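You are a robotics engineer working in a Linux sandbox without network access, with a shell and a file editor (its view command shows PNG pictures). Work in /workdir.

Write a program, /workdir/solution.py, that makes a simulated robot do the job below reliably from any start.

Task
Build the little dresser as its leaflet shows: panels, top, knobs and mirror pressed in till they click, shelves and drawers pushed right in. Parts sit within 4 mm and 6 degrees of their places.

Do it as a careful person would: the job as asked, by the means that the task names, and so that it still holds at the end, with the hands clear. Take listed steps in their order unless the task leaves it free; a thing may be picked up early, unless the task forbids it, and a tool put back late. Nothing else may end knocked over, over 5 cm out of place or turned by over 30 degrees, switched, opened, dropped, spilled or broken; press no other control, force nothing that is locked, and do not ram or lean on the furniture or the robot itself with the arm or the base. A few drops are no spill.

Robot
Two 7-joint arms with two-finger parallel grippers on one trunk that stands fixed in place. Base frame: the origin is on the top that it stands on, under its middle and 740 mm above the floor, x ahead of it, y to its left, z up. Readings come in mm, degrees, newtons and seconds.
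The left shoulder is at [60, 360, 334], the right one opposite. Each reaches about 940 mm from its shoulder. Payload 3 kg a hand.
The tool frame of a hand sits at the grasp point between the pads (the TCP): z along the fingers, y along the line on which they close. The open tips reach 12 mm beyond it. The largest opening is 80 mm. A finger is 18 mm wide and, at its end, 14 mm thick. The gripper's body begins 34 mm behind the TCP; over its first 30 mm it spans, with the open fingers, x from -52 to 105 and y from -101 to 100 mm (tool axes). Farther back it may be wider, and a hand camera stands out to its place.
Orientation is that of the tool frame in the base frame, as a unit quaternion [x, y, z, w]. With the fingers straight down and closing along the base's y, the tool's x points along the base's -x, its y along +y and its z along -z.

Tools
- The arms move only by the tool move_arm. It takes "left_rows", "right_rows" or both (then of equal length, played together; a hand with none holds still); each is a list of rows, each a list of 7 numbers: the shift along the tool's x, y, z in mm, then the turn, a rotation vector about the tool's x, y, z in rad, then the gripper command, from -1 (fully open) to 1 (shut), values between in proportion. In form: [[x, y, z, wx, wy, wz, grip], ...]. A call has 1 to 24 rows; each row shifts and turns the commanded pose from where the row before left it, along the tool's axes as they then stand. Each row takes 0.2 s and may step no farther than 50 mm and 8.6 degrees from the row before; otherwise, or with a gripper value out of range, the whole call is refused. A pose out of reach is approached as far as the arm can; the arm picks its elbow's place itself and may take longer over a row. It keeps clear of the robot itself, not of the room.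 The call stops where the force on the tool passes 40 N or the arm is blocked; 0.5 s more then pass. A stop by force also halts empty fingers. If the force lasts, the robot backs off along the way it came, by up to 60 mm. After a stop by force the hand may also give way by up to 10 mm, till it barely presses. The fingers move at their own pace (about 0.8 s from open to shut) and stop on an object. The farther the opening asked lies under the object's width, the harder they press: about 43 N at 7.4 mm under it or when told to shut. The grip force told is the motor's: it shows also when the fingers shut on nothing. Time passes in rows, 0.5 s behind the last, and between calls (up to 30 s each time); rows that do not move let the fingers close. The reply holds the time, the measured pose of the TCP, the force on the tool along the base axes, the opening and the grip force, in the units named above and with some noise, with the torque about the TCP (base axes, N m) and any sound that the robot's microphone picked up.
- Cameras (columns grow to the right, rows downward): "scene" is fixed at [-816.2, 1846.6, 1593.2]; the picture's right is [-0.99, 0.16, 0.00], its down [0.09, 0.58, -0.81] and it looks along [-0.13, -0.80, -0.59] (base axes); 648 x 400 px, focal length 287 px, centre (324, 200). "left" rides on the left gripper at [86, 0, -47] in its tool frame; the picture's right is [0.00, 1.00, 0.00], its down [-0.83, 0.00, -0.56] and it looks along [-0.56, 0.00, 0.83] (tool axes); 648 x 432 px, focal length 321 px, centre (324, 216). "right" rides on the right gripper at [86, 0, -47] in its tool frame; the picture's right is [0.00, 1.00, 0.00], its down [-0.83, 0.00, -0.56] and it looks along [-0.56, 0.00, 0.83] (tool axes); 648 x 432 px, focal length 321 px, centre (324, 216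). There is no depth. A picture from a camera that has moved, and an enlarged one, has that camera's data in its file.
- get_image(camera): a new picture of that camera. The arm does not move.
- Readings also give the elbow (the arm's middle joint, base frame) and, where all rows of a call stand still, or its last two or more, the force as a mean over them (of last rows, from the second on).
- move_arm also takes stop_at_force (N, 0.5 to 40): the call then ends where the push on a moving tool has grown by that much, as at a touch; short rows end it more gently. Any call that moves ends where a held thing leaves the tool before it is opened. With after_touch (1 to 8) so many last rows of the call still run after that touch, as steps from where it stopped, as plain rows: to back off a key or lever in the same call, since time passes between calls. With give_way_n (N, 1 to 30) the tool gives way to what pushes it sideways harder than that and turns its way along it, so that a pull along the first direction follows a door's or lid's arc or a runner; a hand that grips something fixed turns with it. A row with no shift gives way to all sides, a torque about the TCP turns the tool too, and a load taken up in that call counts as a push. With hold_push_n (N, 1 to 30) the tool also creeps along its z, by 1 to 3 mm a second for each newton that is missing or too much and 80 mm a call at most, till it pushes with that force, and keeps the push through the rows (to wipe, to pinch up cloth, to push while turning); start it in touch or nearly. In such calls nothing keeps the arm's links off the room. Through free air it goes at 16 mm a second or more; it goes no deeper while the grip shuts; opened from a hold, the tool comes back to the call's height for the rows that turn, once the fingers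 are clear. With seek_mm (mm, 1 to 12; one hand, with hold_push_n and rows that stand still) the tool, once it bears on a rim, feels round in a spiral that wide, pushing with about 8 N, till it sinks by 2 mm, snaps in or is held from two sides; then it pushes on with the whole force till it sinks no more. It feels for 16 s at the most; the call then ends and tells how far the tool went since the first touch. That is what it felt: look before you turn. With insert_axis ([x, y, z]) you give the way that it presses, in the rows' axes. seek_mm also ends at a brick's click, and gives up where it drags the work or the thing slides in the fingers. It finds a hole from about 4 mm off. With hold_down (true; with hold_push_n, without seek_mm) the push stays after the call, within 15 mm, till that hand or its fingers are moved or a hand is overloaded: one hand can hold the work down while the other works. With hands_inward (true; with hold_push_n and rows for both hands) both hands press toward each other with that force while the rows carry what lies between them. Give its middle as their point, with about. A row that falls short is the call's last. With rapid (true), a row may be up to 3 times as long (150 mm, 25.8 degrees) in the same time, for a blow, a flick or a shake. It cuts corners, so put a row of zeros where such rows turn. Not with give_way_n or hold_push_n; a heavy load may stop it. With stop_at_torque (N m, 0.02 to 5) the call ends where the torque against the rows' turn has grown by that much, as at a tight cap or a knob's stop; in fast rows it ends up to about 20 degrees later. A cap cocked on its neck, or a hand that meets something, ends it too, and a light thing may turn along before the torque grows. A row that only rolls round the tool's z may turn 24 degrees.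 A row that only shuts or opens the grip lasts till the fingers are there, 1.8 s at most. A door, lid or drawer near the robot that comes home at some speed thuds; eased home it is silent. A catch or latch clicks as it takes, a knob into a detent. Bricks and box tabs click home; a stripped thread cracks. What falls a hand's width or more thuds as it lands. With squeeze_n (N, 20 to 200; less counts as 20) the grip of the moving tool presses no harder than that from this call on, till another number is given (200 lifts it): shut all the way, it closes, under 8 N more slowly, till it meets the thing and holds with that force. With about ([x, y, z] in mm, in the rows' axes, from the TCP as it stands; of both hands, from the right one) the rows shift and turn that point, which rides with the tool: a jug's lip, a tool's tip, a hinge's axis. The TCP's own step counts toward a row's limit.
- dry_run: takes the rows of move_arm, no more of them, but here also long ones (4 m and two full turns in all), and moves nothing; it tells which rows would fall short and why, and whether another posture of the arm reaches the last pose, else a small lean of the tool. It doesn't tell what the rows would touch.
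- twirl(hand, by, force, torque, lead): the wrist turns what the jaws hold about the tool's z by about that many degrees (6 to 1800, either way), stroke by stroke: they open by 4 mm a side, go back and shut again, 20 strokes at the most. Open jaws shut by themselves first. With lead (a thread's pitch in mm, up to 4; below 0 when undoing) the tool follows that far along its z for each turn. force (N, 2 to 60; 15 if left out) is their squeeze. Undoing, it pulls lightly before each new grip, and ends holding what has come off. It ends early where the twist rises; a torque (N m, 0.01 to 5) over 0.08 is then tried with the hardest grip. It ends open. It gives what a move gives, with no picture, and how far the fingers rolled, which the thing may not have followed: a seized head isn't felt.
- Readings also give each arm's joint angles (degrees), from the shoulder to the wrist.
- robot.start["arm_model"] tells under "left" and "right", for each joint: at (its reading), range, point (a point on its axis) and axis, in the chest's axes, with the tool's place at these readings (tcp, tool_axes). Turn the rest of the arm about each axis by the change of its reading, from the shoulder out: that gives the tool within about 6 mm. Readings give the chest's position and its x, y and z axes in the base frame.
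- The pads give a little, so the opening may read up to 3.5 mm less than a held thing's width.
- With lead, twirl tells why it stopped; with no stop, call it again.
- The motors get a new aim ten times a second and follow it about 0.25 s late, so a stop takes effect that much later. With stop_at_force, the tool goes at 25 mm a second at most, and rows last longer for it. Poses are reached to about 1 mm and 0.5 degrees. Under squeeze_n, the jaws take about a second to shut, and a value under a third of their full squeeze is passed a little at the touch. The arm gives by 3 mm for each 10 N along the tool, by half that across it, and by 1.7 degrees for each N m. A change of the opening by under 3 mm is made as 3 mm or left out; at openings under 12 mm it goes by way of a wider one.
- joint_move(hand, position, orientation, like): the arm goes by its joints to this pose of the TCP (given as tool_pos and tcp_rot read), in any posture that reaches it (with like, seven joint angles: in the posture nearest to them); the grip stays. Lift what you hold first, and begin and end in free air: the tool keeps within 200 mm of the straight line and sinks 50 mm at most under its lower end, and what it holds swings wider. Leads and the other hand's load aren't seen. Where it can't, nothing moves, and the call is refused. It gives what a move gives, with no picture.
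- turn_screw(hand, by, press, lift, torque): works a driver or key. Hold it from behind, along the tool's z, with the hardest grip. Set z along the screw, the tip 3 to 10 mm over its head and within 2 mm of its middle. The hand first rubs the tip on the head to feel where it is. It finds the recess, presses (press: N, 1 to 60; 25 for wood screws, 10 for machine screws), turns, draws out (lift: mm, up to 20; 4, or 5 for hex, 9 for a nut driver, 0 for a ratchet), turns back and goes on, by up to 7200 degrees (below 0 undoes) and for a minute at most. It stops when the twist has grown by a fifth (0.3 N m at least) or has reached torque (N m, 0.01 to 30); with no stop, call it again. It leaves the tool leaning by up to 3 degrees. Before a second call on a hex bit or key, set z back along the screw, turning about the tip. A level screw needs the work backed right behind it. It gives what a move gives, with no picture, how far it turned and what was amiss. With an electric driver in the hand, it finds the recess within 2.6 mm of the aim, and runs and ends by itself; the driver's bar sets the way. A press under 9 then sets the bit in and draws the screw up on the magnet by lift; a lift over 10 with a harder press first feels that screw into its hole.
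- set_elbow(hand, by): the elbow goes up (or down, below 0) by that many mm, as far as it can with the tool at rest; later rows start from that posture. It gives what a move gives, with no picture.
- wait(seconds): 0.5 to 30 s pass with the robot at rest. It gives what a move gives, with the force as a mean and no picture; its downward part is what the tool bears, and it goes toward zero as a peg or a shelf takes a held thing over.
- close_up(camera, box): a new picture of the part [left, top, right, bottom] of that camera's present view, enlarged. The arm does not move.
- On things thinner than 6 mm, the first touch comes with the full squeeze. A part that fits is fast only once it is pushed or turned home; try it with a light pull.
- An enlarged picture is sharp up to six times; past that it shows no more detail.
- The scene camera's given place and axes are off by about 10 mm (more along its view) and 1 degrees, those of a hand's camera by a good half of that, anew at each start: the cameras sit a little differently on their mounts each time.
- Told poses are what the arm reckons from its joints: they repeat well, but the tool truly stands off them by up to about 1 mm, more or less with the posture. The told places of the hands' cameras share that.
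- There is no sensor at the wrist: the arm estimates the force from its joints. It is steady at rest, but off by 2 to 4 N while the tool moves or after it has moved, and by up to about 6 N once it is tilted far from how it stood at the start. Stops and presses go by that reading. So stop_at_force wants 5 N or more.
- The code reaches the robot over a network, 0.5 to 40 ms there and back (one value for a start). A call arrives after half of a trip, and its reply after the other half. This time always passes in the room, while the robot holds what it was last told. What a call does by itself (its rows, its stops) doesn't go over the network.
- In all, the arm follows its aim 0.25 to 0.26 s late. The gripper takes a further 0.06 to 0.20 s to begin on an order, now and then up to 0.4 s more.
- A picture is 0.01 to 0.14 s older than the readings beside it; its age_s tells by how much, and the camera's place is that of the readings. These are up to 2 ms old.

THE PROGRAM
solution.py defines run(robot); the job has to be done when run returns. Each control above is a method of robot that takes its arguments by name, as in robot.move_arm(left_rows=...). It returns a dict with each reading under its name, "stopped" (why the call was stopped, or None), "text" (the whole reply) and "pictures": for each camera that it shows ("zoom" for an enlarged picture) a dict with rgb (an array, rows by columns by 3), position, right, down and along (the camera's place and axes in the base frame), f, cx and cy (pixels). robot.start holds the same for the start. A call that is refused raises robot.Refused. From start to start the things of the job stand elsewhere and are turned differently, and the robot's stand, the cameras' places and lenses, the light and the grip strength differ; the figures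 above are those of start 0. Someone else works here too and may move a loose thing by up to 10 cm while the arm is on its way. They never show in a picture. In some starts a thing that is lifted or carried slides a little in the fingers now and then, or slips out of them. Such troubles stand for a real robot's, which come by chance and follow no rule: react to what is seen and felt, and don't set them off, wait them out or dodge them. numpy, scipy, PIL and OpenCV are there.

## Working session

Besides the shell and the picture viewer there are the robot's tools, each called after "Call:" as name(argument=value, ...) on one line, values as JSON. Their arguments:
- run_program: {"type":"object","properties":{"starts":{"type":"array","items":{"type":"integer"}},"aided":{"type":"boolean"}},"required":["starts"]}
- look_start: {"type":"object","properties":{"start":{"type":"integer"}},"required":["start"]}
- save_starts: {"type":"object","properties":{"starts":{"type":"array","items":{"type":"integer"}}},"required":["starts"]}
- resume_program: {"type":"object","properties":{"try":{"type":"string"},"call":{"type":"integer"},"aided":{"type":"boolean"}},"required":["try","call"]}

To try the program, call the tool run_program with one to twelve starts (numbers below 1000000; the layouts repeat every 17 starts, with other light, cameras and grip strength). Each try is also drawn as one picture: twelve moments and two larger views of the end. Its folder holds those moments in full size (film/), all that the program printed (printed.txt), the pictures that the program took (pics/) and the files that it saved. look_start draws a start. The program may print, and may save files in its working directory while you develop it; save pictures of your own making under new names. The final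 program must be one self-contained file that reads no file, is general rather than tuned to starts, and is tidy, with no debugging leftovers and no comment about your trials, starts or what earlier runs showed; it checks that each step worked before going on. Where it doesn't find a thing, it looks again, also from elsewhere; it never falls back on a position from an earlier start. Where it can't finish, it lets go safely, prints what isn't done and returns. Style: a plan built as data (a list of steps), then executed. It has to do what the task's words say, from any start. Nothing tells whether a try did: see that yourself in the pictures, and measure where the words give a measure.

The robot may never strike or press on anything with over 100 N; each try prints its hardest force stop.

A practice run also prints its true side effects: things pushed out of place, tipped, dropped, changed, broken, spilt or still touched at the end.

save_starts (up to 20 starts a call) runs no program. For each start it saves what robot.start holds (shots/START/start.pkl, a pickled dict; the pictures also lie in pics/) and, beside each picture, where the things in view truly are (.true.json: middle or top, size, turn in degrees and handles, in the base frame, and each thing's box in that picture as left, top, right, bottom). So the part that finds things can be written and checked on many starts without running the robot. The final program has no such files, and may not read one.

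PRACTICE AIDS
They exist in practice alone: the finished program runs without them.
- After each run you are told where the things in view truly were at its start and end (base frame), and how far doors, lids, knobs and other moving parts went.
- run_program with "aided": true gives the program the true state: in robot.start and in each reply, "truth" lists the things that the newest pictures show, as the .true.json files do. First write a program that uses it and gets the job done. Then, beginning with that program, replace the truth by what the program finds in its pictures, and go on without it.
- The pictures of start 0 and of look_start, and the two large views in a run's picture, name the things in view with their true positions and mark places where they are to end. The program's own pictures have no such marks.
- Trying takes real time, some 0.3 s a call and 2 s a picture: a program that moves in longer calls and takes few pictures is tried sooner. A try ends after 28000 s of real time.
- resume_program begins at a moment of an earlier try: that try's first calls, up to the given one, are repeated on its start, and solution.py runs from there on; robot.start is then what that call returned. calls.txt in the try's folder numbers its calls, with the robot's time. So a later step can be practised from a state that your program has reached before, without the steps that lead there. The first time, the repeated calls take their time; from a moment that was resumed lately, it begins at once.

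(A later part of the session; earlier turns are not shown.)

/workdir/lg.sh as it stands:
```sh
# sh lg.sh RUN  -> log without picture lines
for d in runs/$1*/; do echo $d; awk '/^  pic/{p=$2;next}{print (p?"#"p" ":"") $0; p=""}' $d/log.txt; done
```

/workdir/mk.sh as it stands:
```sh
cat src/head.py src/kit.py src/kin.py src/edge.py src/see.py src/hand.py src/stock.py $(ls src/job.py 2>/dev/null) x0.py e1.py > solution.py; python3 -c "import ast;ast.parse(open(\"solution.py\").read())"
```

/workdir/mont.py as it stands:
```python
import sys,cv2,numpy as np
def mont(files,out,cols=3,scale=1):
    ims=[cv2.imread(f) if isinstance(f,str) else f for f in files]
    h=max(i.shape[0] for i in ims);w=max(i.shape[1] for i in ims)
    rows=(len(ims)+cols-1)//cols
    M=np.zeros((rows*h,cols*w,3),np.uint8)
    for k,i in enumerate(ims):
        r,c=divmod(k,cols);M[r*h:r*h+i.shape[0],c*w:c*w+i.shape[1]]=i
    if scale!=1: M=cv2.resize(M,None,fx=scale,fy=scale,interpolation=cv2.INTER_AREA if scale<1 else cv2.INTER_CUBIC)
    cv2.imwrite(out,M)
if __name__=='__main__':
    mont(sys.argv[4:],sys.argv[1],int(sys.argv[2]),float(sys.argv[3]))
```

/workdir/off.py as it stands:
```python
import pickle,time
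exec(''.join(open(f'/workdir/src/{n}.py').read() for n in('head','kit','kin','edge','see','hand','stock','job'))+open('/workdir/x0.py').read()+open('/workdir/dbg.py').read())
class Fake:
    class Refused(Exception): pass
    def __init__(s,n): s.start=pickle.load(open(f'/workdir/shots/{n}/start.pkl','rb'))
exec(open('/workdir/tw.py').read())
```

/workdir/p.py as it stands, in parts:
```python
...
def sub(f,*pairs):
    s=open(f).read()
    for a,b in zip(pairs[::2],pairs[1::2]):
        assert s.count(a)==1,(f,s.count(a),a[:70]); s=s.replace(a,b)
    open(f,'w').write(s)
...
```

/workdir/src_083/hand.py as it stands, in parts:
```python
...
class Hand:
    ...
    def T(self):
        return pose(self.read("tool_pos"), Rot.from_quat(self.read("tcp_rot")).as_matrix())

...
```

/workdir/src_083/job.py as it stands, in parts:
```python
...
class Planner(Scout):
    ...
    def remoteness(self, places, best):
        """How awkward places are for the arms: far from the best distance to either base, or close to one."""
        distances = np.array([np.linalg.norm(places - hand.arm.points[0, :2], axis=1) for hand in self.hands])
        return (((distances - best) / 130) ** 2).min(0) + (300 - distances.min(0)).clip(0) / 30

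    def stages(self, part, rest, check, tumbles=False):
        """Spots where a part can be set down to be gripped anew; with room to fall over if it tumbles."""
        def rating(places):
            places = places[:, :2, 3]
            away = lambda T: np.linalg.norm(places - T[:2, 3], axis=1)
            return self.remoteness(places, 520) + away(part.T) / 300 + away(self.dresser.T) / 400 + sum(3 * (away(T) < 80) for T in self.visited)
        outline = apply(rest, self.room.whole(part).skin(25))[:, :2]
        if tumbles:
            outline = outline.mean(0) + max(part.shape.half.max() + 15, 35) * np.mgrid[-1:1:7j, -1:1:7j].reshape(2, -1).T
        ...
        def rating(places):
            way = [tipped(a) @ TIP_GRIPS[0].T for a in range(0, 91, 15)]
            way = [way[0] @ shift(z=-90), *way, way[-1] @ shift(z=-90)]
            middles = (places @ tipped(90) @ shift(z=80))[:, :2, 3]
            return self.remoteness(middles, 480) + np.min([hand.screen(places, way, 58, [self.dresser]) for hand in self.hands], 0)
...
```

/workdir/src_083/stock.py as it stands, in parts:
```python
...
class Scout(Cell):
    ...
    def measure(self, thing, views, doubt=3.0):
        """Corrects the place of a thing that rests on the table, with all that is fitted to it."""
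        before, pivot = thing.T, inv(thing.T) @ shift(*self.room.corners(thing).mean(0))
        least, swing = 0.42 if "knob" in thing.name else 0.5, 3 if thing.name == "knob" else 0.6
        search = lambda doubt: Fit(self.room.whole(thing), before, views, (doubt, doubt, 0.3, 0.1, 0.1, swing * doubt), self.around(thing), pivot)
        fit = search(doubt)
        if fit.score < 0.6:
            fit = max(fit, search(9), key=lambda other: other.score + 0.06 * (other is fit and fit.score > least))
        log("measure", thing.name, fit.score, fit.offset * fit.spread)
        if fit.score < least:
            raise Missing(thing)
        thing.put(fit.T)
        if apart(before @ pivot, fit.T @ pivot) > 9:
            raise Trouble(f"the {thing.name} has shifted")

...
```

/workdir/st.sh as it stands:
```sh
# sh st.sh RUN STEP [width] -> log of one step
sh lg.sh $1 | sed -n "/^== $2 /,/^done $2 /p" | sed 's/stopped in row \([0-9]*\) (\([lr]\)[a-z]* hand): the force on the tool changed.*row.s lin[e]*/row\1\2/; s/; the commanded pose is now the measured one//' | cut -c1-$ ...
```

```bash
cd /workdir && sh st.sh 083_start79 11 170 | grep -v -e '  press' -e shows | head -70; sh st.sh 083_start79 16 170 | head -20; grep -n -e '^==' -e REDO runs/083_start79/log.txt | tail -16 | cut -c1-60
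```

```text
== 11 push drawer 3 in
carry drawer right 8.28 [-50.0 28.0 -34.0 100.8 100.8 -41.8] [240.0 -118.5 88.9 0.0 0.0 0.0]
#74 measure drawer 0.74 [-2.9 0.5 0.1 0.0 0.0 0.2]
grip drawer right 2.60 [0.3 0.1 0.9 -0.3 -0.1 0.1]
  REFUSED joint_move it found no way there; nothing moved {'hand': 'right', 'position': [190.0, -90.91, 124.07], 'orientation': [0.65, 0.65, -0.27, 0.27], 'like': [-6.07,
#75 in hand drawer 0.81 [-0.5 0.2 0.3 -0.2 0.0 -0.1]
set down [-0.2 0.1 0.1 0.2 0.1 0.1]
#76 measure drawer 0.70 [0.4 -0.0 -0.2 -0.0 -0.0 -0.0]
carry drawer left 5.52 [0.0 18.5 -5.0 180.0 0.0 0.0] False
#77 measure drawer 0.79 [1.2 0.6 0.4 0.0 0.0 -0.3]
grip drawer left 36.50 [0.6 -0.8 0.2 0.1 -0.3 0.4]
#78 measure plinth 0.74 [-0.0 -0.0 0.2 0.1 -0.0 -0.0]
#79 in hand drawer 0.79 [0.0 -0.1 -0.7 -0.3 -0.0 -0.2]
#80 in hand drawer 0.73 [0.0 -0.0 -0.0 -0.1 -0.0 -0.1]
measure plinth 0.71 [-0.0 -0.0 0.1 0.0 0.0 -0.0]
entered 78.32 [-0.3 -0.7 0.5]
in 20.72 []
#81 adjust drawer 0.58 [-2.9 -2.7 -2.7 0.1 -0.0 0.2]
measure plinth 0.48 [-0.2 -0.2 0.0 0.0 0.0 -0.1]
TROUBLE the plinth is not where it was
#85 again plinth [413.8 67.3 0.0] 4 0.64 429.19 [493.7 47.5 52.5 -75.1 -57.6 58.8]
#86 adjust drawer 0.75 [2.4 3.0 2.1 -0.1 -0.1 -0.0]
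measure plinth 0.49 [-1.4 -0.3 -0.1 0.0 -0.0 0.0]
TROUBLE the plinth is not where it was
#90 again plinth [414.0 68.0 0.0] 4 0.68 548.00 [494.0 47.6 52.2 -75.3 -57.8 58.5]
#91 adjust drawer 0.58 [-0.0 -2.2 -0.2 -0.0 0.2 -0.3]
measure plinth 0.49 [-1.6 -0.3 -0.1 -0.0 -0.0 0.1]
TROUBLE the plinth is not where it was
#95 again plinth [414.2 68.3 0.0] 4 0.66 513.39 [494.0 47.5 52.6 -75.6 -57.9 58.4]
#96 adjust drawer 0.73 [-0.2 2.5 0.3 -0.1 -0.2 0.4]
measure plinth 0.48 [-1.9 -0.3 -0.1 -0.0 -0.0 0.2]
TROUBLE the plinth is not where it was
#100 again plinth [415.9 66.6 0.0] 4 0.68 553.49 [493.9 47.4 52.2 -75.5 -57.6 58.5]
#101 adjust drawer 0.59 [-0.1 -2.3 -0.1 -0.0 0.2 -0.3]
measure plinth 0.50 [-1.9 -0.5 0.1 -0.0 -0.0 0.2]
TROUBLE the plinth is not where it was
#105 again plinth [416.8 66.4 0.0] 4 0.65 494.14 [493.6 47.5 52.4 -75.5 -57.6 58.6]
#106 adjust drawer 0.73 [0.0 1.9 0.1 -0.0 -0.1 0.3]
measure plinth 0.49 [-1.4 -0.6 -0.0 -0.0 -0.0 0.3]
TROUBLE the plinth is not where it was
#110 again plinth [416.1 66.8 0.0] 4 0.69 555.07 [494.1 47.5 52.3 -75.5 -57.7 58.5]
#111 adjust drawer 0.59 [0.0 -1.8 -0.2 0.0 0.2 -0.4]
measure plinth 0.52 [-2.1 -0.4 -0.0 -0.0 -0.0 0.1]
adjust drawer 0.73 [1.0 0.6 0.2 0.4 -0.2 0.3]
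pushed -0.73 []
#112 adjust drawer 0.74 [-0.3 -0.0 0.0 -0.0 0.0 -0.1]
done 11 True clock 1181.50 cpu 301.05
== 11 push drawer 3 in
#140 adjust drawer 0.70 [-1.0 1.4 -2.3 -0.0 0.1 0.3]
measure plinth 0.56 [-2.0 -0.1 -0.4 -0.0 0.1 0.6]
adjust drawer 0.74 [0.9 -1.9 0.2 -0.0 -0.1 -0.4]
  STOP 1536.60 row8r 8 [48.1 16.2 7.6 130.6 -4.0 33.3 -16.4] [359.1 83.3 132.2 -109.8 142.5 0.0] [0.5 -0.7 1.1]
pushed 1.05 []
#141 adjust drawer 0.57 [0.6 -0.3 0.0 0.0 -0.0 0.0]
done 11 True clock 1539.90 cpu 1.03
== 16 see that the drawers have stayed in
#137 measure plinth 0.77 [-0.8 -0.1 0.3 -0.0 -0.0 0.1]
front 0.43 0.32 0.80 0.64 3.78
front 0.76 0.60 0.76 0.61 0.66
front 0.81 0.66 0.81 0.66 0.27
done 16 True clock 1467.30 cpu 1.71
== 16 see that the drawers have stayed in
#144 measure plinth 0.76 [-0.9 0.3 0.4 -0.0 -0.0 -0.1]
front 0.78 0.62 0.83 0.67 2.87
front 0.76 0.61 0.76 0.61 1.02
front 0.80 0.65 0.79 0.64 0.24
done 16 True clock 1593.00 cpu 1.71
415:== 14 press knob 3 in
452:== 15 stand the dresser up
461:== 16 see that the drawers have stayed in
468:== 6 lay the dresser on its back
476:== 7 slide shelf 1 in
478:== 8 slide shelf 2 in
480:== 9 push drawer 1 in
482:== 10 push drawer 2 in
484:== 11 push drawer 3 in
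496:== 12 press knob 1 in
498:== 13 press knob 2 in
500:== 14 press knob 3 in
502:== 15 stand the dresser up
510:== 16 see that the drawers have stayed in
517:== 17 press the mirror in
541:== 18 stand clear
```

```bash
cd /workdir && python3 ov.py 3 0.66 083_79:81:raw 083_79:81 083_79:137:raw 083_79:140:raw 083_79:141:raw 083_79:144:raw; cat ov.py | head -30
```

```text
# python3 ov.py cols scale RUN:N[:raw]...  -> overlay of the model as it was before each picture's fit
exec(open('off.py').read())
import sys
from mont import mont
ims=[]
for a in sys.argv[3:]:
    run,n,*names=a.split(':'); v=getv(run.replace('_','_start'),f'v{int(n):03d}')
    things=[(SHAPES[m],T) for m,T in v.model if m!='leaflet' and m in SHAPES]
    ims.append(v.rgb[...,::-1].copy() if names==['raw'] else draw(v,things))
mont(ims,'pics/m1.png',int(sys.argv[1]),float(sys.argv[2]))
```

View /workdir/pics/m1.png

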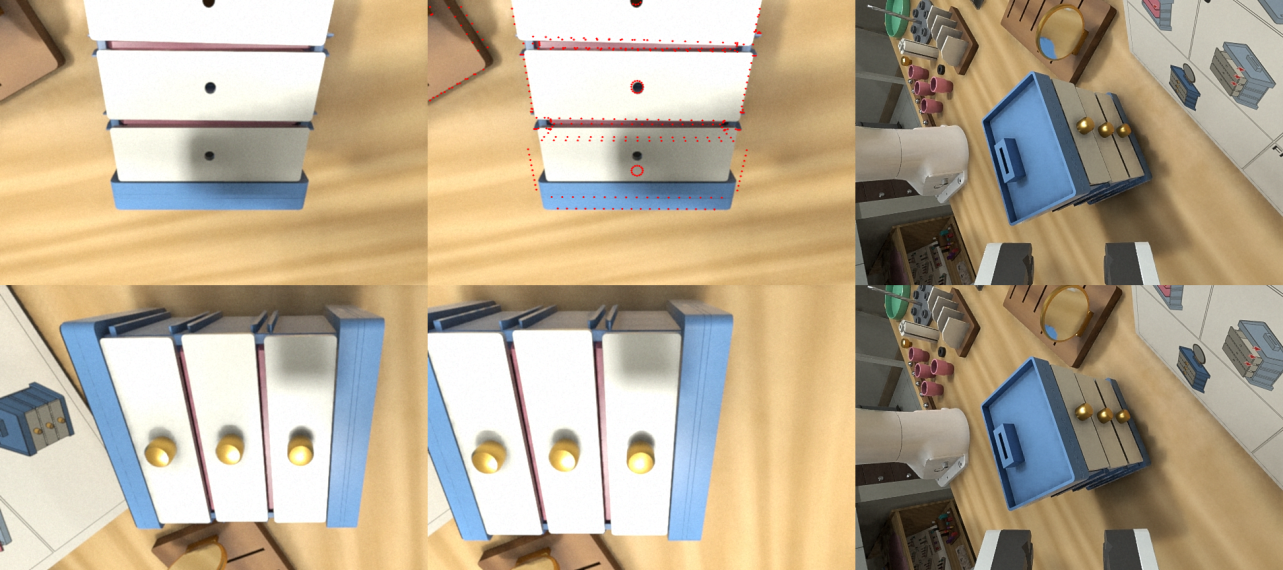

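```bash
cd /workdir && sh st.sh 083_start81 10 190 | grep -v -e '  press' -e shows | head -24; echo; sh st.sh 083_start90 9 190 | grep -v -e '  press' -e shows | head -30; echo; sh st.sh 083_start90 10 190 | grep -v -e '  press' -e shows | head -20;  sh st.sh 083_start90 12 190 | grep -v -e '  press' -e shows | head -12
```

```text
== 10 push drawer 2 in
carry drawer left 7.61 [50.0 28.0 -32.0 96.2 96.2 -46.9] [241.5 -120.0 88.9 -0.0 -0.0 -90.0]
#62 measure drawer 0.85 [0.1 0.6 0.3 0.0 -0.0 -0.0]
grip drawer left 2.50 [0.0 -0.5 0.1 0.3 -0.4 0.5]
#63 in hand drawer 0.84 [-0.2 0.2 0.1 0.2 -0.1 0.1]
set down [-0.5 0.3 0.1 -0.1 -0.0 -0.1]
#64 measure drawer 0.84 [-0.2 0.2 0.3 0.0 -0.0 -0.2]
carry drawer left 5.01 [0.0 18.5 -5.0 180.0 0.0 0.0] False
#65 measure drawer 0.85 [-0.1 -0.0 -0.1 0.0 -0.0 0.2]
grip drawer left 36.60 [-0.3 -0.3 -0.2 -0.1 -0.1 0.0]
  STOP 646.30 stopped in row 2 (left hand): the held thing left the tool None [-4.3 36.3 71.9 130.1 -48.4 48.7 -169.9] [259.9 -119.1 153.8 127.2 -127.4 -0.2] [0.2 0.5 0.0]
TROUBLE the left hand did not get where it should
LOST drawer 0.00 ['heard: snap', 'heard: snap']
TROUBLE the drawer is not where it was
#69 again drawer [275.3 -120.9 0.0] 4 0.80 188.51 [253.5 -119.3 88.9 -0.1 -0.0 -89.9]
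carry drawer left 5.20 [0.0 18.5 -5.0 0.0 180.0 0.0] False
#70 measure drawer 0.86 [0.5 -0.1 0.2 -0.0 0.0 -0.1]
grip drawer left 36.60 [0.0 0.7 0.2 0.1 0.1 0.3]
#71 measure plinth 0.78 [-0.0 0.1 -0.0 -0.0 -0.0 -0.2]
#72 in hand drawer 0.83 [0.1 0.3 -0.2 0.0 -0.2 0.1]
#73 in hand drawer 0.83 [-0.0 0.0 0.0 -0.0 -0.0 -0.1]
measure plinth 0.73 [0.0 -0.0 0.3 0.0 -0.0 0.0]
  STOP 714.00 row5l 8 [127.1 -66.1 -86.3 140.0 -71.7 73.6 -184.9] [414.9 80.0 181.4 126.7 -127.4 0.9] [-0.2 -0.3 2.4]
entered 80.66 [-0.2 -0.3 2.4]

== 9 push drawer 1 in
carry drawer right 7.46 [50.0 27.0 -44.4 69.3 69.3 -69.3] [397.1 -11.5 0.0 75.7 -58.1 -58.1]
#56 measure drawer 0.75 [-0.4 0.0 -0.1 -0.0 -0.0 -0.1]
grip drawer right 2.70 [0.4 0.4 0.7 0.2 -0.0 0.2]
#57 in hand drawer 0.77 [3.6 -0.2 0.6 0.0 1.0 -0.1]
set down [-0.6 2.2 -0.7 0.1 0.0 -0.1]
#58 measure drawer 0.79 [-4.1 -1.2 0.0 -0.0 0.0 0.0]
carry drawer right 5.59 [50.0 27.0 -44.4 69.3 69.3 -69.3] [397.1 -11.5 0.0 75.7 -58.1 -58.1]
#59 measure drawer 0.80 [-0.0 -0.2 0.2 0.0 0.0 0.0]
grip drawer right 2.70 [-0.0 0.5 0.4 -0.0 0.0 -0.2]
#60 in hand drawer 0.79 [-0.6 -0.1 -0.4 -0.1 1.4 -0.1]
set down [0.1 0.8 -1.2 0.7 0.1 -0.3]
#61 measure drawer 0.79 [0.9 0.6 0.0 0.0 0.0 0.1]
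carry drawer right 6.00 [50.0 27.0 -44.4 69.3 69.3 -69.3] [397.1 -11.5 0.0 75.7 -58.1 -58.1]
#62 measure drawer 0.79 [-0.0 0.0 -0.0 0.0 0.0 0.0]
grip drawer right 2.70 [-0.2 0.3 0.5 -0.0 0.1 0.1]
#63 in hand drawer 0.79 [3.9 -0.1 -2.2 -0.1 0.0 -0.2]
  STOP 653.40 row5r 10 [34.1 27.5 3.6 135.7 -5.5 16.6 -152.0] [449.6 -49.2 26.6 -178.3 -22.7 -0.4] [-0.3 0.1 1.5]
set down [-0.4 2.3 -1.1 0.2 -0.4 -0.1]
#64 measure drawer 0.80 [-4.2 -1.9 0.4 0.0 0.0 -0.3]
carry drawer right 5.64 [50.0 27.0 -44.4 69.3 69.3 -69.3] [397.1 -11.5 0.0 75.7 -58.1 -58.1]
#65 measure drawer 0.79 [-0.3 0.2 -0.3 -0.0 -0.0 -0.0]
grip drawer right 2.70 [0.3 0.0 0.4 -0.0 -0.2 0.1]
#66 in hand drawer 0.78 [4.3 -0.2 -2.4 -0.1 0.1 -0.2]
set down [-0.1 2.4 -0.2 0.1 0.4 -0.3]
#67 measure drawer 0.79 [-3.6 -1.2 -0.2 -0.0 0.0 0.3]
carry drawer right 5.67 [50.0 27.0 -44.4 69.3 69.3 -69.3] [397.1 -11.5 0.0 75.7 -58.1 -58.1]
#68 measure drawer 0.80 [-0.2 0.1 0.1 0.0 0.0 0.0]
grip drawer right 2.70 [-0.5 -0.3 0.7 -0.2 -0.0 0.2]
#69 in hand drawer 0.78 [3.6 -0.2 -2.2 -0.1 -0.0 -0.2]

== 10 push drawer 2 in
carry drawer left 10.05 [-50.0 27.0 -26.4 80.2 -80.2 61.5] [478.5 -0.0 88.9 0.0 0.0 90.0]
#103 measure drawer 0.82 [-0.4 0.2 0.3 -0.0 0.0 -0.2]
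grip drawer left 2.70 [0.0 -0.1 -0.6 0.2 -0.2 0.4]
#104 in hand drawer 0.81 [-0.3 0.3 -0.2 0.1 -0.1 0.1]
set down [0.0 -0.7 0.6 -0.0 -0.3 0.2]
#105 measure drawer 0.79 [-0.1 0.0 0.3 -0.0 -0.0 0.4]
carry drawer right 4.05 [0.0 18.5 -5.0 0.0 180.0 0.0] False
#106 measure drawer 0.73 [-0.2 0.6 0.2 0.0 0.0 0.3]
grip drawer right 36.90 [-0.2 0.3 0.8 0.1 0.1 -0.0]
  STOP 1114.50 stopped in row 2 (right hand): the held thing left the tool None [28.9 14.3 12.9 129.6 -4.9 36.5 -45.3] [460.4 0.4 154.0 -127.9 126.5 0.4] [0.9 0.3 0.0]
TROUBLE the right hand did not get where it should
LOST drawer 14.40 ['heard: snap', 'heard: snap']
TROUBLE the drawer is not where it was
#110 again drawer [433.7 4.0 0.0] 4 0.80 284.05 [480.1 -6.1 0.1 73.9 61.2 61.4]
carry drawer right 7.29 [-50.0 27.0 -44.4 69.3 -69.3 69.3] [431.5 -42.9 0.0 89.4 11.8 11.8]
#111 measure drawer 0.81 [-0.2 0.6 0.1 0.0 0.0 0.1]
grip drawer right 2.70 [0.2 0.2 0.3 -0.1 0.4 0.0]
#112 in hand drawer 0.81 [0.6 0.0 -0.1 -0.2 -0.1 -0.1]
set down [-0.1 0.3 -0.2 0.1 0.0 0.1]
== 12 press knob 1 in
carry knob right 3.95 [0.0 0.0 14.2 -127.3 -127.3 -0.0] False
#135 measure knob block 0.77 [-0.0 -0.0 -0.0 -0.0 -0.0 -0.0]
adjust knob 0.77 [-0.1 0.3 0.0 -0.2 0.1 -0.0]
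grip knob right 14.80 [-0.6 0.3 -0.3 0.3 0.4 -0.2]
#136 measure plinth 0.62 [-0.1 -0.4 -0.0 -0.0 0.0 0.2]
#137 in hand knob 0.74 [0.3 0.0 0.5 -0.0 0.5 0.0]
#138 in hand knob 0.74 [0.0 -0.0 0.0 0.1 0.2 -0.0]
measure plinth 0.47 [-0.0 0.1 0.1 -0.0 -0.0 0.2]
TROUBLE the plinth is not where it was
#139 in hand knob 0.76 [0.0 0.0 0.0 -0.0 -0.1 -0.0]
#143 again plinth [318.2 139.0 0.0] 4 0.74 459.90 [412.0 140.3 53.4 -69.2 -69.1 69.8]
```

```bash
cd /workdir && cat src/hand.py
```

```text
# ---------------------------------------------------------------- moving a hand

def skin_balls(bodies, spacing, radius=0.0):
    points = np.vstack([np.empty((0, 3))] + [apply(T, shape.skin(spacing)) for shape, T in bodies])
    points = points[np.unique(np.rint(1.5 * points / spacing), axis=0, return_index=True)[1]] if radius else points
    return np.c_[points, np.full(len(points), radius)]


class Hand:
    """One arm with its gripper and its camera."""

    def __init__(self, cell, name):
        self.cell, self.robot, self.room, self.name = cell, cell.robot, cell.room, name
        start = cell.reading
        self.arm = Arm(start["arm_model"][name], start["chest position"], start["chest axes"])
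        self.aim, self.opening, self.mount = self.T, 80.0, np.eye(4)
        self.rest = np.radians([0, -50, 0, 92, 0, 110, 0])
        self.rng, self.barred, self.busy = np.random.default_rng(1), [], False
        picture = start["pictures"].get(name) or self.robot.get_image(camera=name)["pictures"][name]
        self.lens = View(picture, told_pose(picture))
        self.camera, self.tint = inv(self.T) @ self.lens.told, None

    def read(self, key):
        return np.array(self.cell.reading[f"{self.name}_{key}"], float)

    @property
    def T(self):
        return pose(self.read("tool_pos"), Rot.from_quat(self.read("tcp_rot")).as_matrix())

    @property
    def q(self):
        return np.radians(self.read("joint angles"))

    @property
    def width(self):
        return float(self.read("grip_width"))

    @property
    def held(self):
        return next((thing for thing in self.room.things if thing.parent is self), None)

    @property
    def other(self):
        return next(hand for hand in self.cell.hands if hand is not self)

    # -- pictures

    def look(self, points=None, border=12.0):
        """A picture: the whole, or enlarged to show the points with a border (mm) round them."""
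        size, eye, zoom = self.lens.size, self.T @ self.camera @ self.mount, 1.0
        if points is not None:
            pixels = self.lens.project(points, eye)
            pad = border * self.lens.f / np.linalg.norm(points - eye[:3, 3], axis=1).min()
            low, high = np.clip([pixels.min(0) - pad, pixels.max(0) + pad], 0, size)
            zoom = min(6.0, (size / np.maximum(high - low, 1)).min())
        if zoom < 1.15:
            picture = self.robot.get_image(camera=self.name)["pictures"][self.name]
        else:
            extent = np.ceil(size[1] / zoom / 2) * np.array([2 * size[0] / size[1], 2])
            corner = np.clip((low + high - extent) // 2, 0, size - extent)
            picture = self.robot.close_up(camera=self.name, box=np.r_[corner, corner + extent].astype(int).tolist())["pictures"]["zoom"]
        told = told_pose(picture)
        told[:3, 3] = self.T[:3, 3] - told[:3, :3] @ inv(self.camera)[:3, 3]
        blinds = [(FINGER, hand.T @ turn("z", a) @ shift(y=hand.width / 2)) for a in (0, 180) for hand in (self, self.other)]
        return View(picture, told, self.mount, blinds + [(GRIPPER, self.other.T)], self.tint)

    def overlook(self, x, y, height):
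        """Brings the camera over a place on the table, looking down. Tells whether it could."""
        options = []
        for yaw, aside in itertools.product((90, 270, 0, 180), (0, 0.25)):
            eye = shift(x, y) @ turn("z", yaw) @ turn("x", 180 + np.degrees(aside)) @ shift(z=-height)
            T = eye @ inv(self.camera)
            if len(options) < 2 and self.fits([T, T], self.opening, load=self.room.riders(self), margin=25) > 0:
                options += [(cost + 8 * aside + (yaw % 180 == 0), q, T) for cost, q in self.postures([T], self.room.riders(self))[:1]]
        return self.take_up(options)

    def watch(self, target, bearings, slopes, beside=None):
        """Brings the camera to look at a point past the other arm, along one of these bearings and slopes. Tells whether it could."""
        options, load, neighbour = [], self.room.riders(self), self.neighbour(beside)
        for bearing, slope, roll in itertools.product(bearings, slopes, (0, 90, 270)):
            T = shift(*target) @ turn("z", bearing - 90) @ turn("x", -90 - slope) @ turn("z", roll) @ shift(z=-350) @ inv(self.camera)
            sight = np.c_[apply(T @ self.camera, np.outer(range(0, 280, 30), (0, 0, 1))), np.full(10, 20)]
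            if len(options) < 3 and ball_gap(sight, neighbour) > 0 and self.fits([T, T], self.opening, load=load, margin=25) > 0:
                options += [(cost + len(options), q, T) for cost, q in self.postures([T], load, beside=beside)[:1]]
        return self.take_up(options)

    def take_up(self, options):
        """Goes to the cheapest of the options (cost, posture, pose) that it can. Tells whether there was one."""
        for cost, q, T in sorted(options, key=lambda option: option[0]):
            with suppress(Unreachable):
                self.enter([T], [(cost, q)])
                return True
        return False

    # -- straight moves

    def rows(self, poses):
        steps = [inv(A) @ B for A, B in zip([self.aim] + poses, poses)]
        return [[*step[:3, 3].tolist(), *Rot.from_matrix(step[:3, :3]).as_rotvec().tolist(), 1 - self.opening / 40] for step in steps]

    def move(self, *poses, step=40.0, angle=8.0, **options):
        """Straight through the poses. Tells whether the way was free."""
        poses = trace([self.aim, *poses], step, angle)[1:]
        for k in range(0, len(poses), 24):
            reply = self.cell.call("move_arm", **{self.name + "_rows": self.rows(poses[k:k + 24])}, **options)
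            self.aim = self.T if reply["stopped"] else poses[k:k + 24][-1]
            if reply["stopped"]:
                return False
        return True

    def glide(self, *poses, **options):
        """A move that has to get through."""
        if not self.move(*poses, **options) or np.linalg.norm((self.T - poses[-1])[:3, 3]) > 8:
            self.aim = self.T
            raise Trouble(f"the {self.name} hand did not get where it should")

    def can_follow(self, poses):
        rows = self.rows(poses[::-1][::1 + len(poses) // 25][::-1])
        return "every row is in reach" in self.robot.dry_run(**{self.name + "_rows": rows})["text"]

    def settle(self, goal, tip=np.eye(4), tolerance=0.3):
        """Corrects the aim till the frame tip, which rides on the tool, reads as it should."""
        for _ in range(5):
            error = untwist(inv(self.T @ tip) @ goal @ tip)
            if np.abs(error).max() < tolerance:
                break
            self.move(self.aim @ tip @ twist(error) @ inv(tip), step=6)

    def open(self, opening, **options):
        self.opening = float(np.clip(opening, 0, 80))
        self.move(self.aim, **options)

    # -- clearance

    def body(self, q, load):
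        """The balls round the arm, from the upper arm out, and those round the hand and its load."""
        T, *links = self.arm.links(q)
        return *links, placed(T, ROUGH_BALLS), placed(T, load)

    def elbow_room(self, q, load, neighbour):
        """For postures q, the least gap between the arm's own parts, and to the balls neighbour."""
        upper, lower, wrist, hand, load = self.body(q, load)
        end = np.concatenate([wrist, hand, load], 1)
        arm, fixed = np.concatenate([upper[:, 2:], lower, wrist, hand], 1), np.vstack([MAST, self.other.arm.column])
        gaps = [ball_gap(np.concatenate([wrist, hand], 1), self.arm.column), ball_gap(end, upper), ball_gap(lower, self.arm.column) + 15,
                ball_gap(np.concatenate([hand[:, :-3], load], 1), lower) + 10, ball_gap(arm, fixed) - 12,
                ball_gap(load, np.vstack([fixed, self.arm.column])) + 20, ball_gap(np.concatenate([arm, load], 1), neighbour) - 30]
        return np.min(gaps, 0)

    def neighbour(self, q=None):
        """The balls round the other arm and its load, in a posture or else parked."""
        other = self.other
        balls = other.body((other.rest if q is None else q)[None], skin_balls(self.room.riders(other), 40, 15))
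        return np.concatenate(balls, 1)[0]

    def fits(self, poses, opening, near=(), load=(), skip=(), margin=2.0):
        """What the hand and its load have to spare along the poses: they may come right up to the things near, and keep margin from others."""
        poses, margin = trace(poses, 12, 5), margin - (0, 0.7, 1.4, 3.5, 7.5)[self.room.need]
        balls = placed(poses, np.vstack([HAND_BALLS, finger_balls(opening)]))
        far = self.room.bodies([self, *near, *skip])
        close = [(t.shape, t.T) for t in self.room.things if any(t.rides_on(n) for n in near) and not any(t.rides_on(s) for s in skip)]
        spare = min(self.room.gap(balls, far, lift=margin + 1).min() - margin, self.room.gap(balls, close, False).min() + 0.5)
        if len(load) and spare > 0:
            spare = min(spare, self.room.gap(placed(poses, skin_balls(load, 15)), far, lift=60).min() - margin / 2)
        return spare

    def follow(self, ways, seeds, load=(), skip=(), beside=None):
        """For ways (n, k, 4, 4): which of them the arm can follow from which first postures, and at what cost."""
        arm, which = self.arm, np.repeat(np.arange(len(ways)), seeds)
        q = self.rng.uniform(arm.lo, arm.hi, (len(which), 7))
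        q[:, 0] = np.arctan2(*(ways[which, -1, :2, 3] - arm.points[0, :2]).T[::-1]) * arm.axes[0, 2] + self.rng.uniform(-1.3, 1.3, len(q))
        q[0] = self.q
        q, good = arm.solve(ways[which, -1], q, 28, 0.3)
        kept = np.flatnonzero(good)[np.unique(np.c_[which, np.rint(q / 0.2)][good], axis=0, return_index=True)[1]]
        which, way = which[kept], q[kept, None]
        for k in range(ways.shape[1])[-2::-1]:
            if len(which):
                q, good = arm.solve(ways[which, k], way[:, 0], 6)
                good &= (np.abs(q - way[:, 0]).max(1) < 0.6) & (arm.slack(q) > 4)
                which, way = which[good], np.concatenate([q[:, None], way], 1)[good]
        if not len(which):
            return []
        bodies, load, neighbour = self.room.bodies([self, *skip]), skin_balls(load, 40, 10), self.neighbour(beside)
        margin = 10 if self.room.need < 2 else 3
        spare = [np.minimum(self.room.gap(np.concatenate(arm.links(q)[2:], 1), bodies) - 8, self.elbow_room(q, load, neighbour) - margin)
                 for q in np.array_split(way.reshape(-1, 7), 1 + way.size // 3000)]
        spare, slack, first = np.concatenate(spare).reshape(len(way), -1).min(1), arm.slack(way).min(1), way[:, 0]
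        cost = 20 / (spare.clip(0, 30) + 8) + 20 / slack.clip(1, 30) + 0.15 * np.abs(first - self.q).sum(1) + 0.3 * np.abs(first[:, 2])
        return [(which[k], cost[k], first[k]) for k in np.argsort(cost) if spare[k] > 0 and slack[k] > 4]

    def postures(self, poses, load=(), skip=(), beside=None):
        """(cost, posture) for those postures at the first pose from which the arm can follow the others, best first."""
        if any(apart(T, poses[0]) < 50 and np.linalg.norm(untwist(inv(T) @ poses[0])[3:]) < 25 for T in self.barred):
            return []
        return [(cost, q) for _, cost, q in self.follow(np.array([trace(poses, 40, 10)]), 48 if self.room.need < 2 else 160, load, skip, beside)]

    def screen(self, places, way, opening, skip):
        """For a way of the tool, given in each of the frames places: the cost of following it, or infinity."""
        ways, costs = places[:, None] @ np.array(way), np.full(len(places), np.inf)
        balls, bodies, kept = np.vstack([HAND_BALLS, finger_balls(opening)[::3]]), self.room.bodies([self, *skip]), np.arange(len(places))
        kept = kept[(np.linalg.norm(ways[:, :, :3, 3] - 300 * ways[:, :, :3, 2] - self.arm.points[0], axis=2) < 800).all(1)]
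        for k in np.argsort(ways[0, :, 2, 3]):
            kept = np.concatenate([some[self.room.gap(placed(ways[some, k], balls), bodies, lift=5) > 3] for some in np.array_split(kept, 8)])
        for k, cost, _ in self.follow(ways[kept], 4, skip=skip)[::-1] if len(kept) else []:
            costs[kept[k]] = cost
        return costs

    # -- moves by the joints

    def route(self, goal, margin):
        """Postures that lead to goal, with straight and free lines in joint space between them."""
        arm, ends = self.arm, np.array([self.q, goal])
        load, bodies, neighbour = skin_balls(self.room.riders(self), 30, 8), self.room.bodies([self]), self.neighbour(self.other.q)

        def clearance(q):
            balls = np.concatenate(self.body(q, load)[1:], 1)
            spare = np.minimum(self.room.gap(balls, bodies), self.elbow_room(q, load, neighbour))
            if self.held and self.held.name == "plinth":
                spare = np.minimum(spare, 1000 * ((arm.chain(q)[0] @ self.held.local)[:, 2, 2] - 0.88))
            return spare

        def free(a, b):
            q = np.linspace(a, b, 2 + int(np.abs(b - a).max() / 0.035))
            eased = at_ends - 3 + 60 * np.abs(q[:, None] - ends).max(2)
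            return (clearance(q) >= np.minimum(margin, eased.min(1))).all()

        at_ends, T = clearance(ends), arm.chain(ends)[0]
        if free(*ends):
            return ends
        raised = [arm.solve(shift(z=z) @ T, ends)[0] for z in (60, 140, 250)]
        blends = self.rng.uniform(size=(400, 7))
        blends = blends * raised[2][0] + (1 - blends) * raised[2][1] + self.rng.normal(size=(400, 7)) * self.rng.uniform(0.1, 1, (400, 1))
        nodes = np.vstack(raised + [blends.clip(arm.lo + 0.15, arm.hi - 0.15)])
        nodes = np.vstack([ends, nodes[(clearance(nodes) > margin) & (arm.slack(nodes) > 5)][:70]])
        length = np.linalg.norm((nodes[:, None] - nodes) * (2, 2, 1.5, 1.5, 0.7, 0.7, 0.4), axis=2) ** 1.2 + 0.5
        checked = set()
        for _ in range(250):
            distance, before = dijkstra(length, indices=1, return_predecessors=True)
            if not np.isfinite(distance[0]):
                break
            path = [0]
            while path[-1] != 1:
                path.append(before[path[-1]])
            for a, b in zip(path, path[1:]):
                if (a, b) not in checked and not free(nodes[a], nodes[b]):
                    length[a, b] = length[b, a] = 0
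                    break
                checked.add((a, b))
            else:
                return nodes[path]
        return None

    def travel(self, goal):
        """Through free air to a posture, in hops so short that the robot takes them straight. Tells whether it got there."""
        for margin in (30, 30, 18, 10):
            route = self.route(goal, margin)
            if route is not None and all(self.hop(q) for a, b in zip(route, route[1:]) for q in
                                         np.linspace(a, b, 2 + int(np.abs(b - a) @ (1, 1, 1, 1, 0.5, 0.5, 0.1) / 1.3))[1:]):
                return True
            self.other.park()
        return False

    def hop(self, q):
        """To a posture nearby: by the joints or, where the robot will not do that, by rows along the same way."""
        poses = list(self.arm.chain(np.linspace(self.q, q, 9))[0][1:])
        try:
            reply = self.cell.call("joint_move", hand=self.name, position=poses[-1][:3, 3].tolist(),
                                   orientation=Rot.from_matrix(poses[-1][:3, :3]).as_quat().tolist(), like=np.degrees(q).tolist())
            self.aim = self.T if reply["stopped"] else poses[-1]
        except self.robot.Refused:
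            if not self.can_follow(poses):
                return False
            self.glide(*poses)
            return np.abs(self.q - q).max() < 0.4
        if reply["stopped"]:
            raise (Trouble if "left the tool" in reply["stopped"] else Bumped)(f"the {self.name} arm was stopped on its way")
        return True

    @contextmanager
    def keeping_still(self):
        """Meanwhile this arm does not make way for the other."""
        was, self.busy = self.busy, True
        try:
            yield
        finally:
            self.busy = was

    def park(self):
        """Raises the arm out of the way. Tells whether it is there."""
        if np.abs(self.q - self.rest)[:6].max() < 0.3:
            return True
        if self.busy:
            return False
        with self.keeping_still():
            return self.travel(np.r_[self.rest[:6], self.q[6]])

    def enter(self, poses, postures=None):
        """Goes to the first of the poses, in a posture from which the robot will follow the others."""
        for _, q in (postures or self.postures(poses, self.room.riders(self)))[:3]:
            if ball_gap(np.concatenate(self.body(q[None], np.empty((0, 4))), 1), self.neighbour(self.other.q))[0] < 150:
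                self.other.park()
            try:
                if self.travel(q) and self.move(poses[0]) and (len(poses) < 2 or self.can_follow(poses[1:])):
                    return
            except Bumped:
                self.barred.append(poses[0])
                raise
        self.barred.append(poses[0])
        raise Unreachable(f"the {self.name} arm does not get there")


class Cell:
    """The robot with its two hands, its latest readings, and the room."""

    def __init__(self, robot):
        self.robot, self.reading, self.room, self.sounds = robot, robot.start, Room(), []
        self.hands = [Hand(self, name) for name in ("left", "right")]

    def call(self, control, **arguments):
        self.reading = getattr(self.robot, control)(**arguments)
        self.sounds += [line for line in self.reading["text"].splitlines() if line.startswith("heard")]
        return self.reading
```

```bash
cd /workdir && python3 - <<'E'
from p import *
sub('stock','''least, swing = 0.42 if "knob" in thing.name else 0.5,''','''least, swing = 0.42 if "knob" in thing.name or thing is self.dresser and thing.T[2, 2] < 0.5 else 0.5,''')
sub('job','''        def rating(places):
            places = places[:, :2, 3]
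            away = lambda T: np.linalg.norm(places - T[:2, 3], axis=1)
            return self.remoteness(places, 520) + away(part.T) / 300 + away(self.dresser.T) / 400 + sum(3 * (away(T) < 80) for T in self.visited)
''','''        def rating(places):
            away = lambda T: np.linalg.norm((places - T)[:, :2, 3], axis=1)
            futile = (away(part.T) < 35) & (np.abs(places - part.T)[:, :3, :3].max((1, 2)) < 0.35) & (part.parent is None)
            return self.remoteness(places[:, :2, 3], 520) + away(part.T) / 300 + away(self.dresser.T) / 400 \\
                + 10 * futile + sum(3 * (away(T) < 80) for T in self.visited)
''')
E
cat p.py; sh mk.sh; grep -n "least, swing" src/stock.py
```

```text
import sys
def sub(f,*pairs):
    s=open(f).read()
    for a,b in zip(pairs[::2],pairs[1::2]):
        assert s.count(a)==1,(f,s.count(a),a[:70]); s=s.replace(a,b)
    open(f,'w').write(s)
def cut(f,a,b,new):
    s=open(f).read(); assert s.count(a)==1,(f,s.count(a),a[:70]); i=s.index(a); j=s.index(b,i) if b else len(s); open(f,'w').write(s[:i]+new+s[j:])
245:        least, swing = 0.42 if "knob" in thing.name else 0.5, 3 if thing.name == "knob" else 0.6
Traceback (most recent call last):
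  File "<stdin>", line 2, in <module>
  File "/workdir/p.py", line 3, in sub
    s=open(f).read()
      ~~~~^^^
FileNotFoundError: [Errno 2] No such file or directory: 'stock'
```

```bash
cd /workdir && python3 - <<'E'
from p import *
sub('src/stock.py','''least, swing = 0.42 if "knob" in thing.name else 0.5,''','''least, swing = 0.42 if "knob" in thing.name or thing is self.dresser and thing.T[2, 2] < 0.5 else 0.5,''')
sub('src/job.py','''        def rating(places):
            places = places[:, :2, 3]
            away = lambda T: np.linalg.norm(places - T[:2, 3], axis=1)
            return self.remoteness(places, 520) + away(part.T) / 300 + away(self.dresser.T) / 400 + sum(3 * (away(T) < 80) for T in self.visited)
''','''        def rating(places):
            away = lambda T: np.linalg.norm((places - T)[:, :2, 3], axis=1)
            futile = (away(part.T) < 35) & (np.abs(places - part.T)[:, :3, :3].max((1, 2)) < 0.35) & (part.parent is None)
            return self.remoteness(places[:, :2, 3], 520) + away(part.T) / 300 + away(self.dresser.T) / 400 \\
                + 10 * futile + sum(3 * (away(T) < 80) for T in self.visited)
''')
E
sh mk.sh; grep -n "least, swing" src/stock.py
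```

```text
245:        least, swing = 0.42 if "knob" in thing.name or thing is self.dresser and thing.T[2, 2] < 0.5 else 0.5, 3 if thing.name == "knob" else 0.6
```

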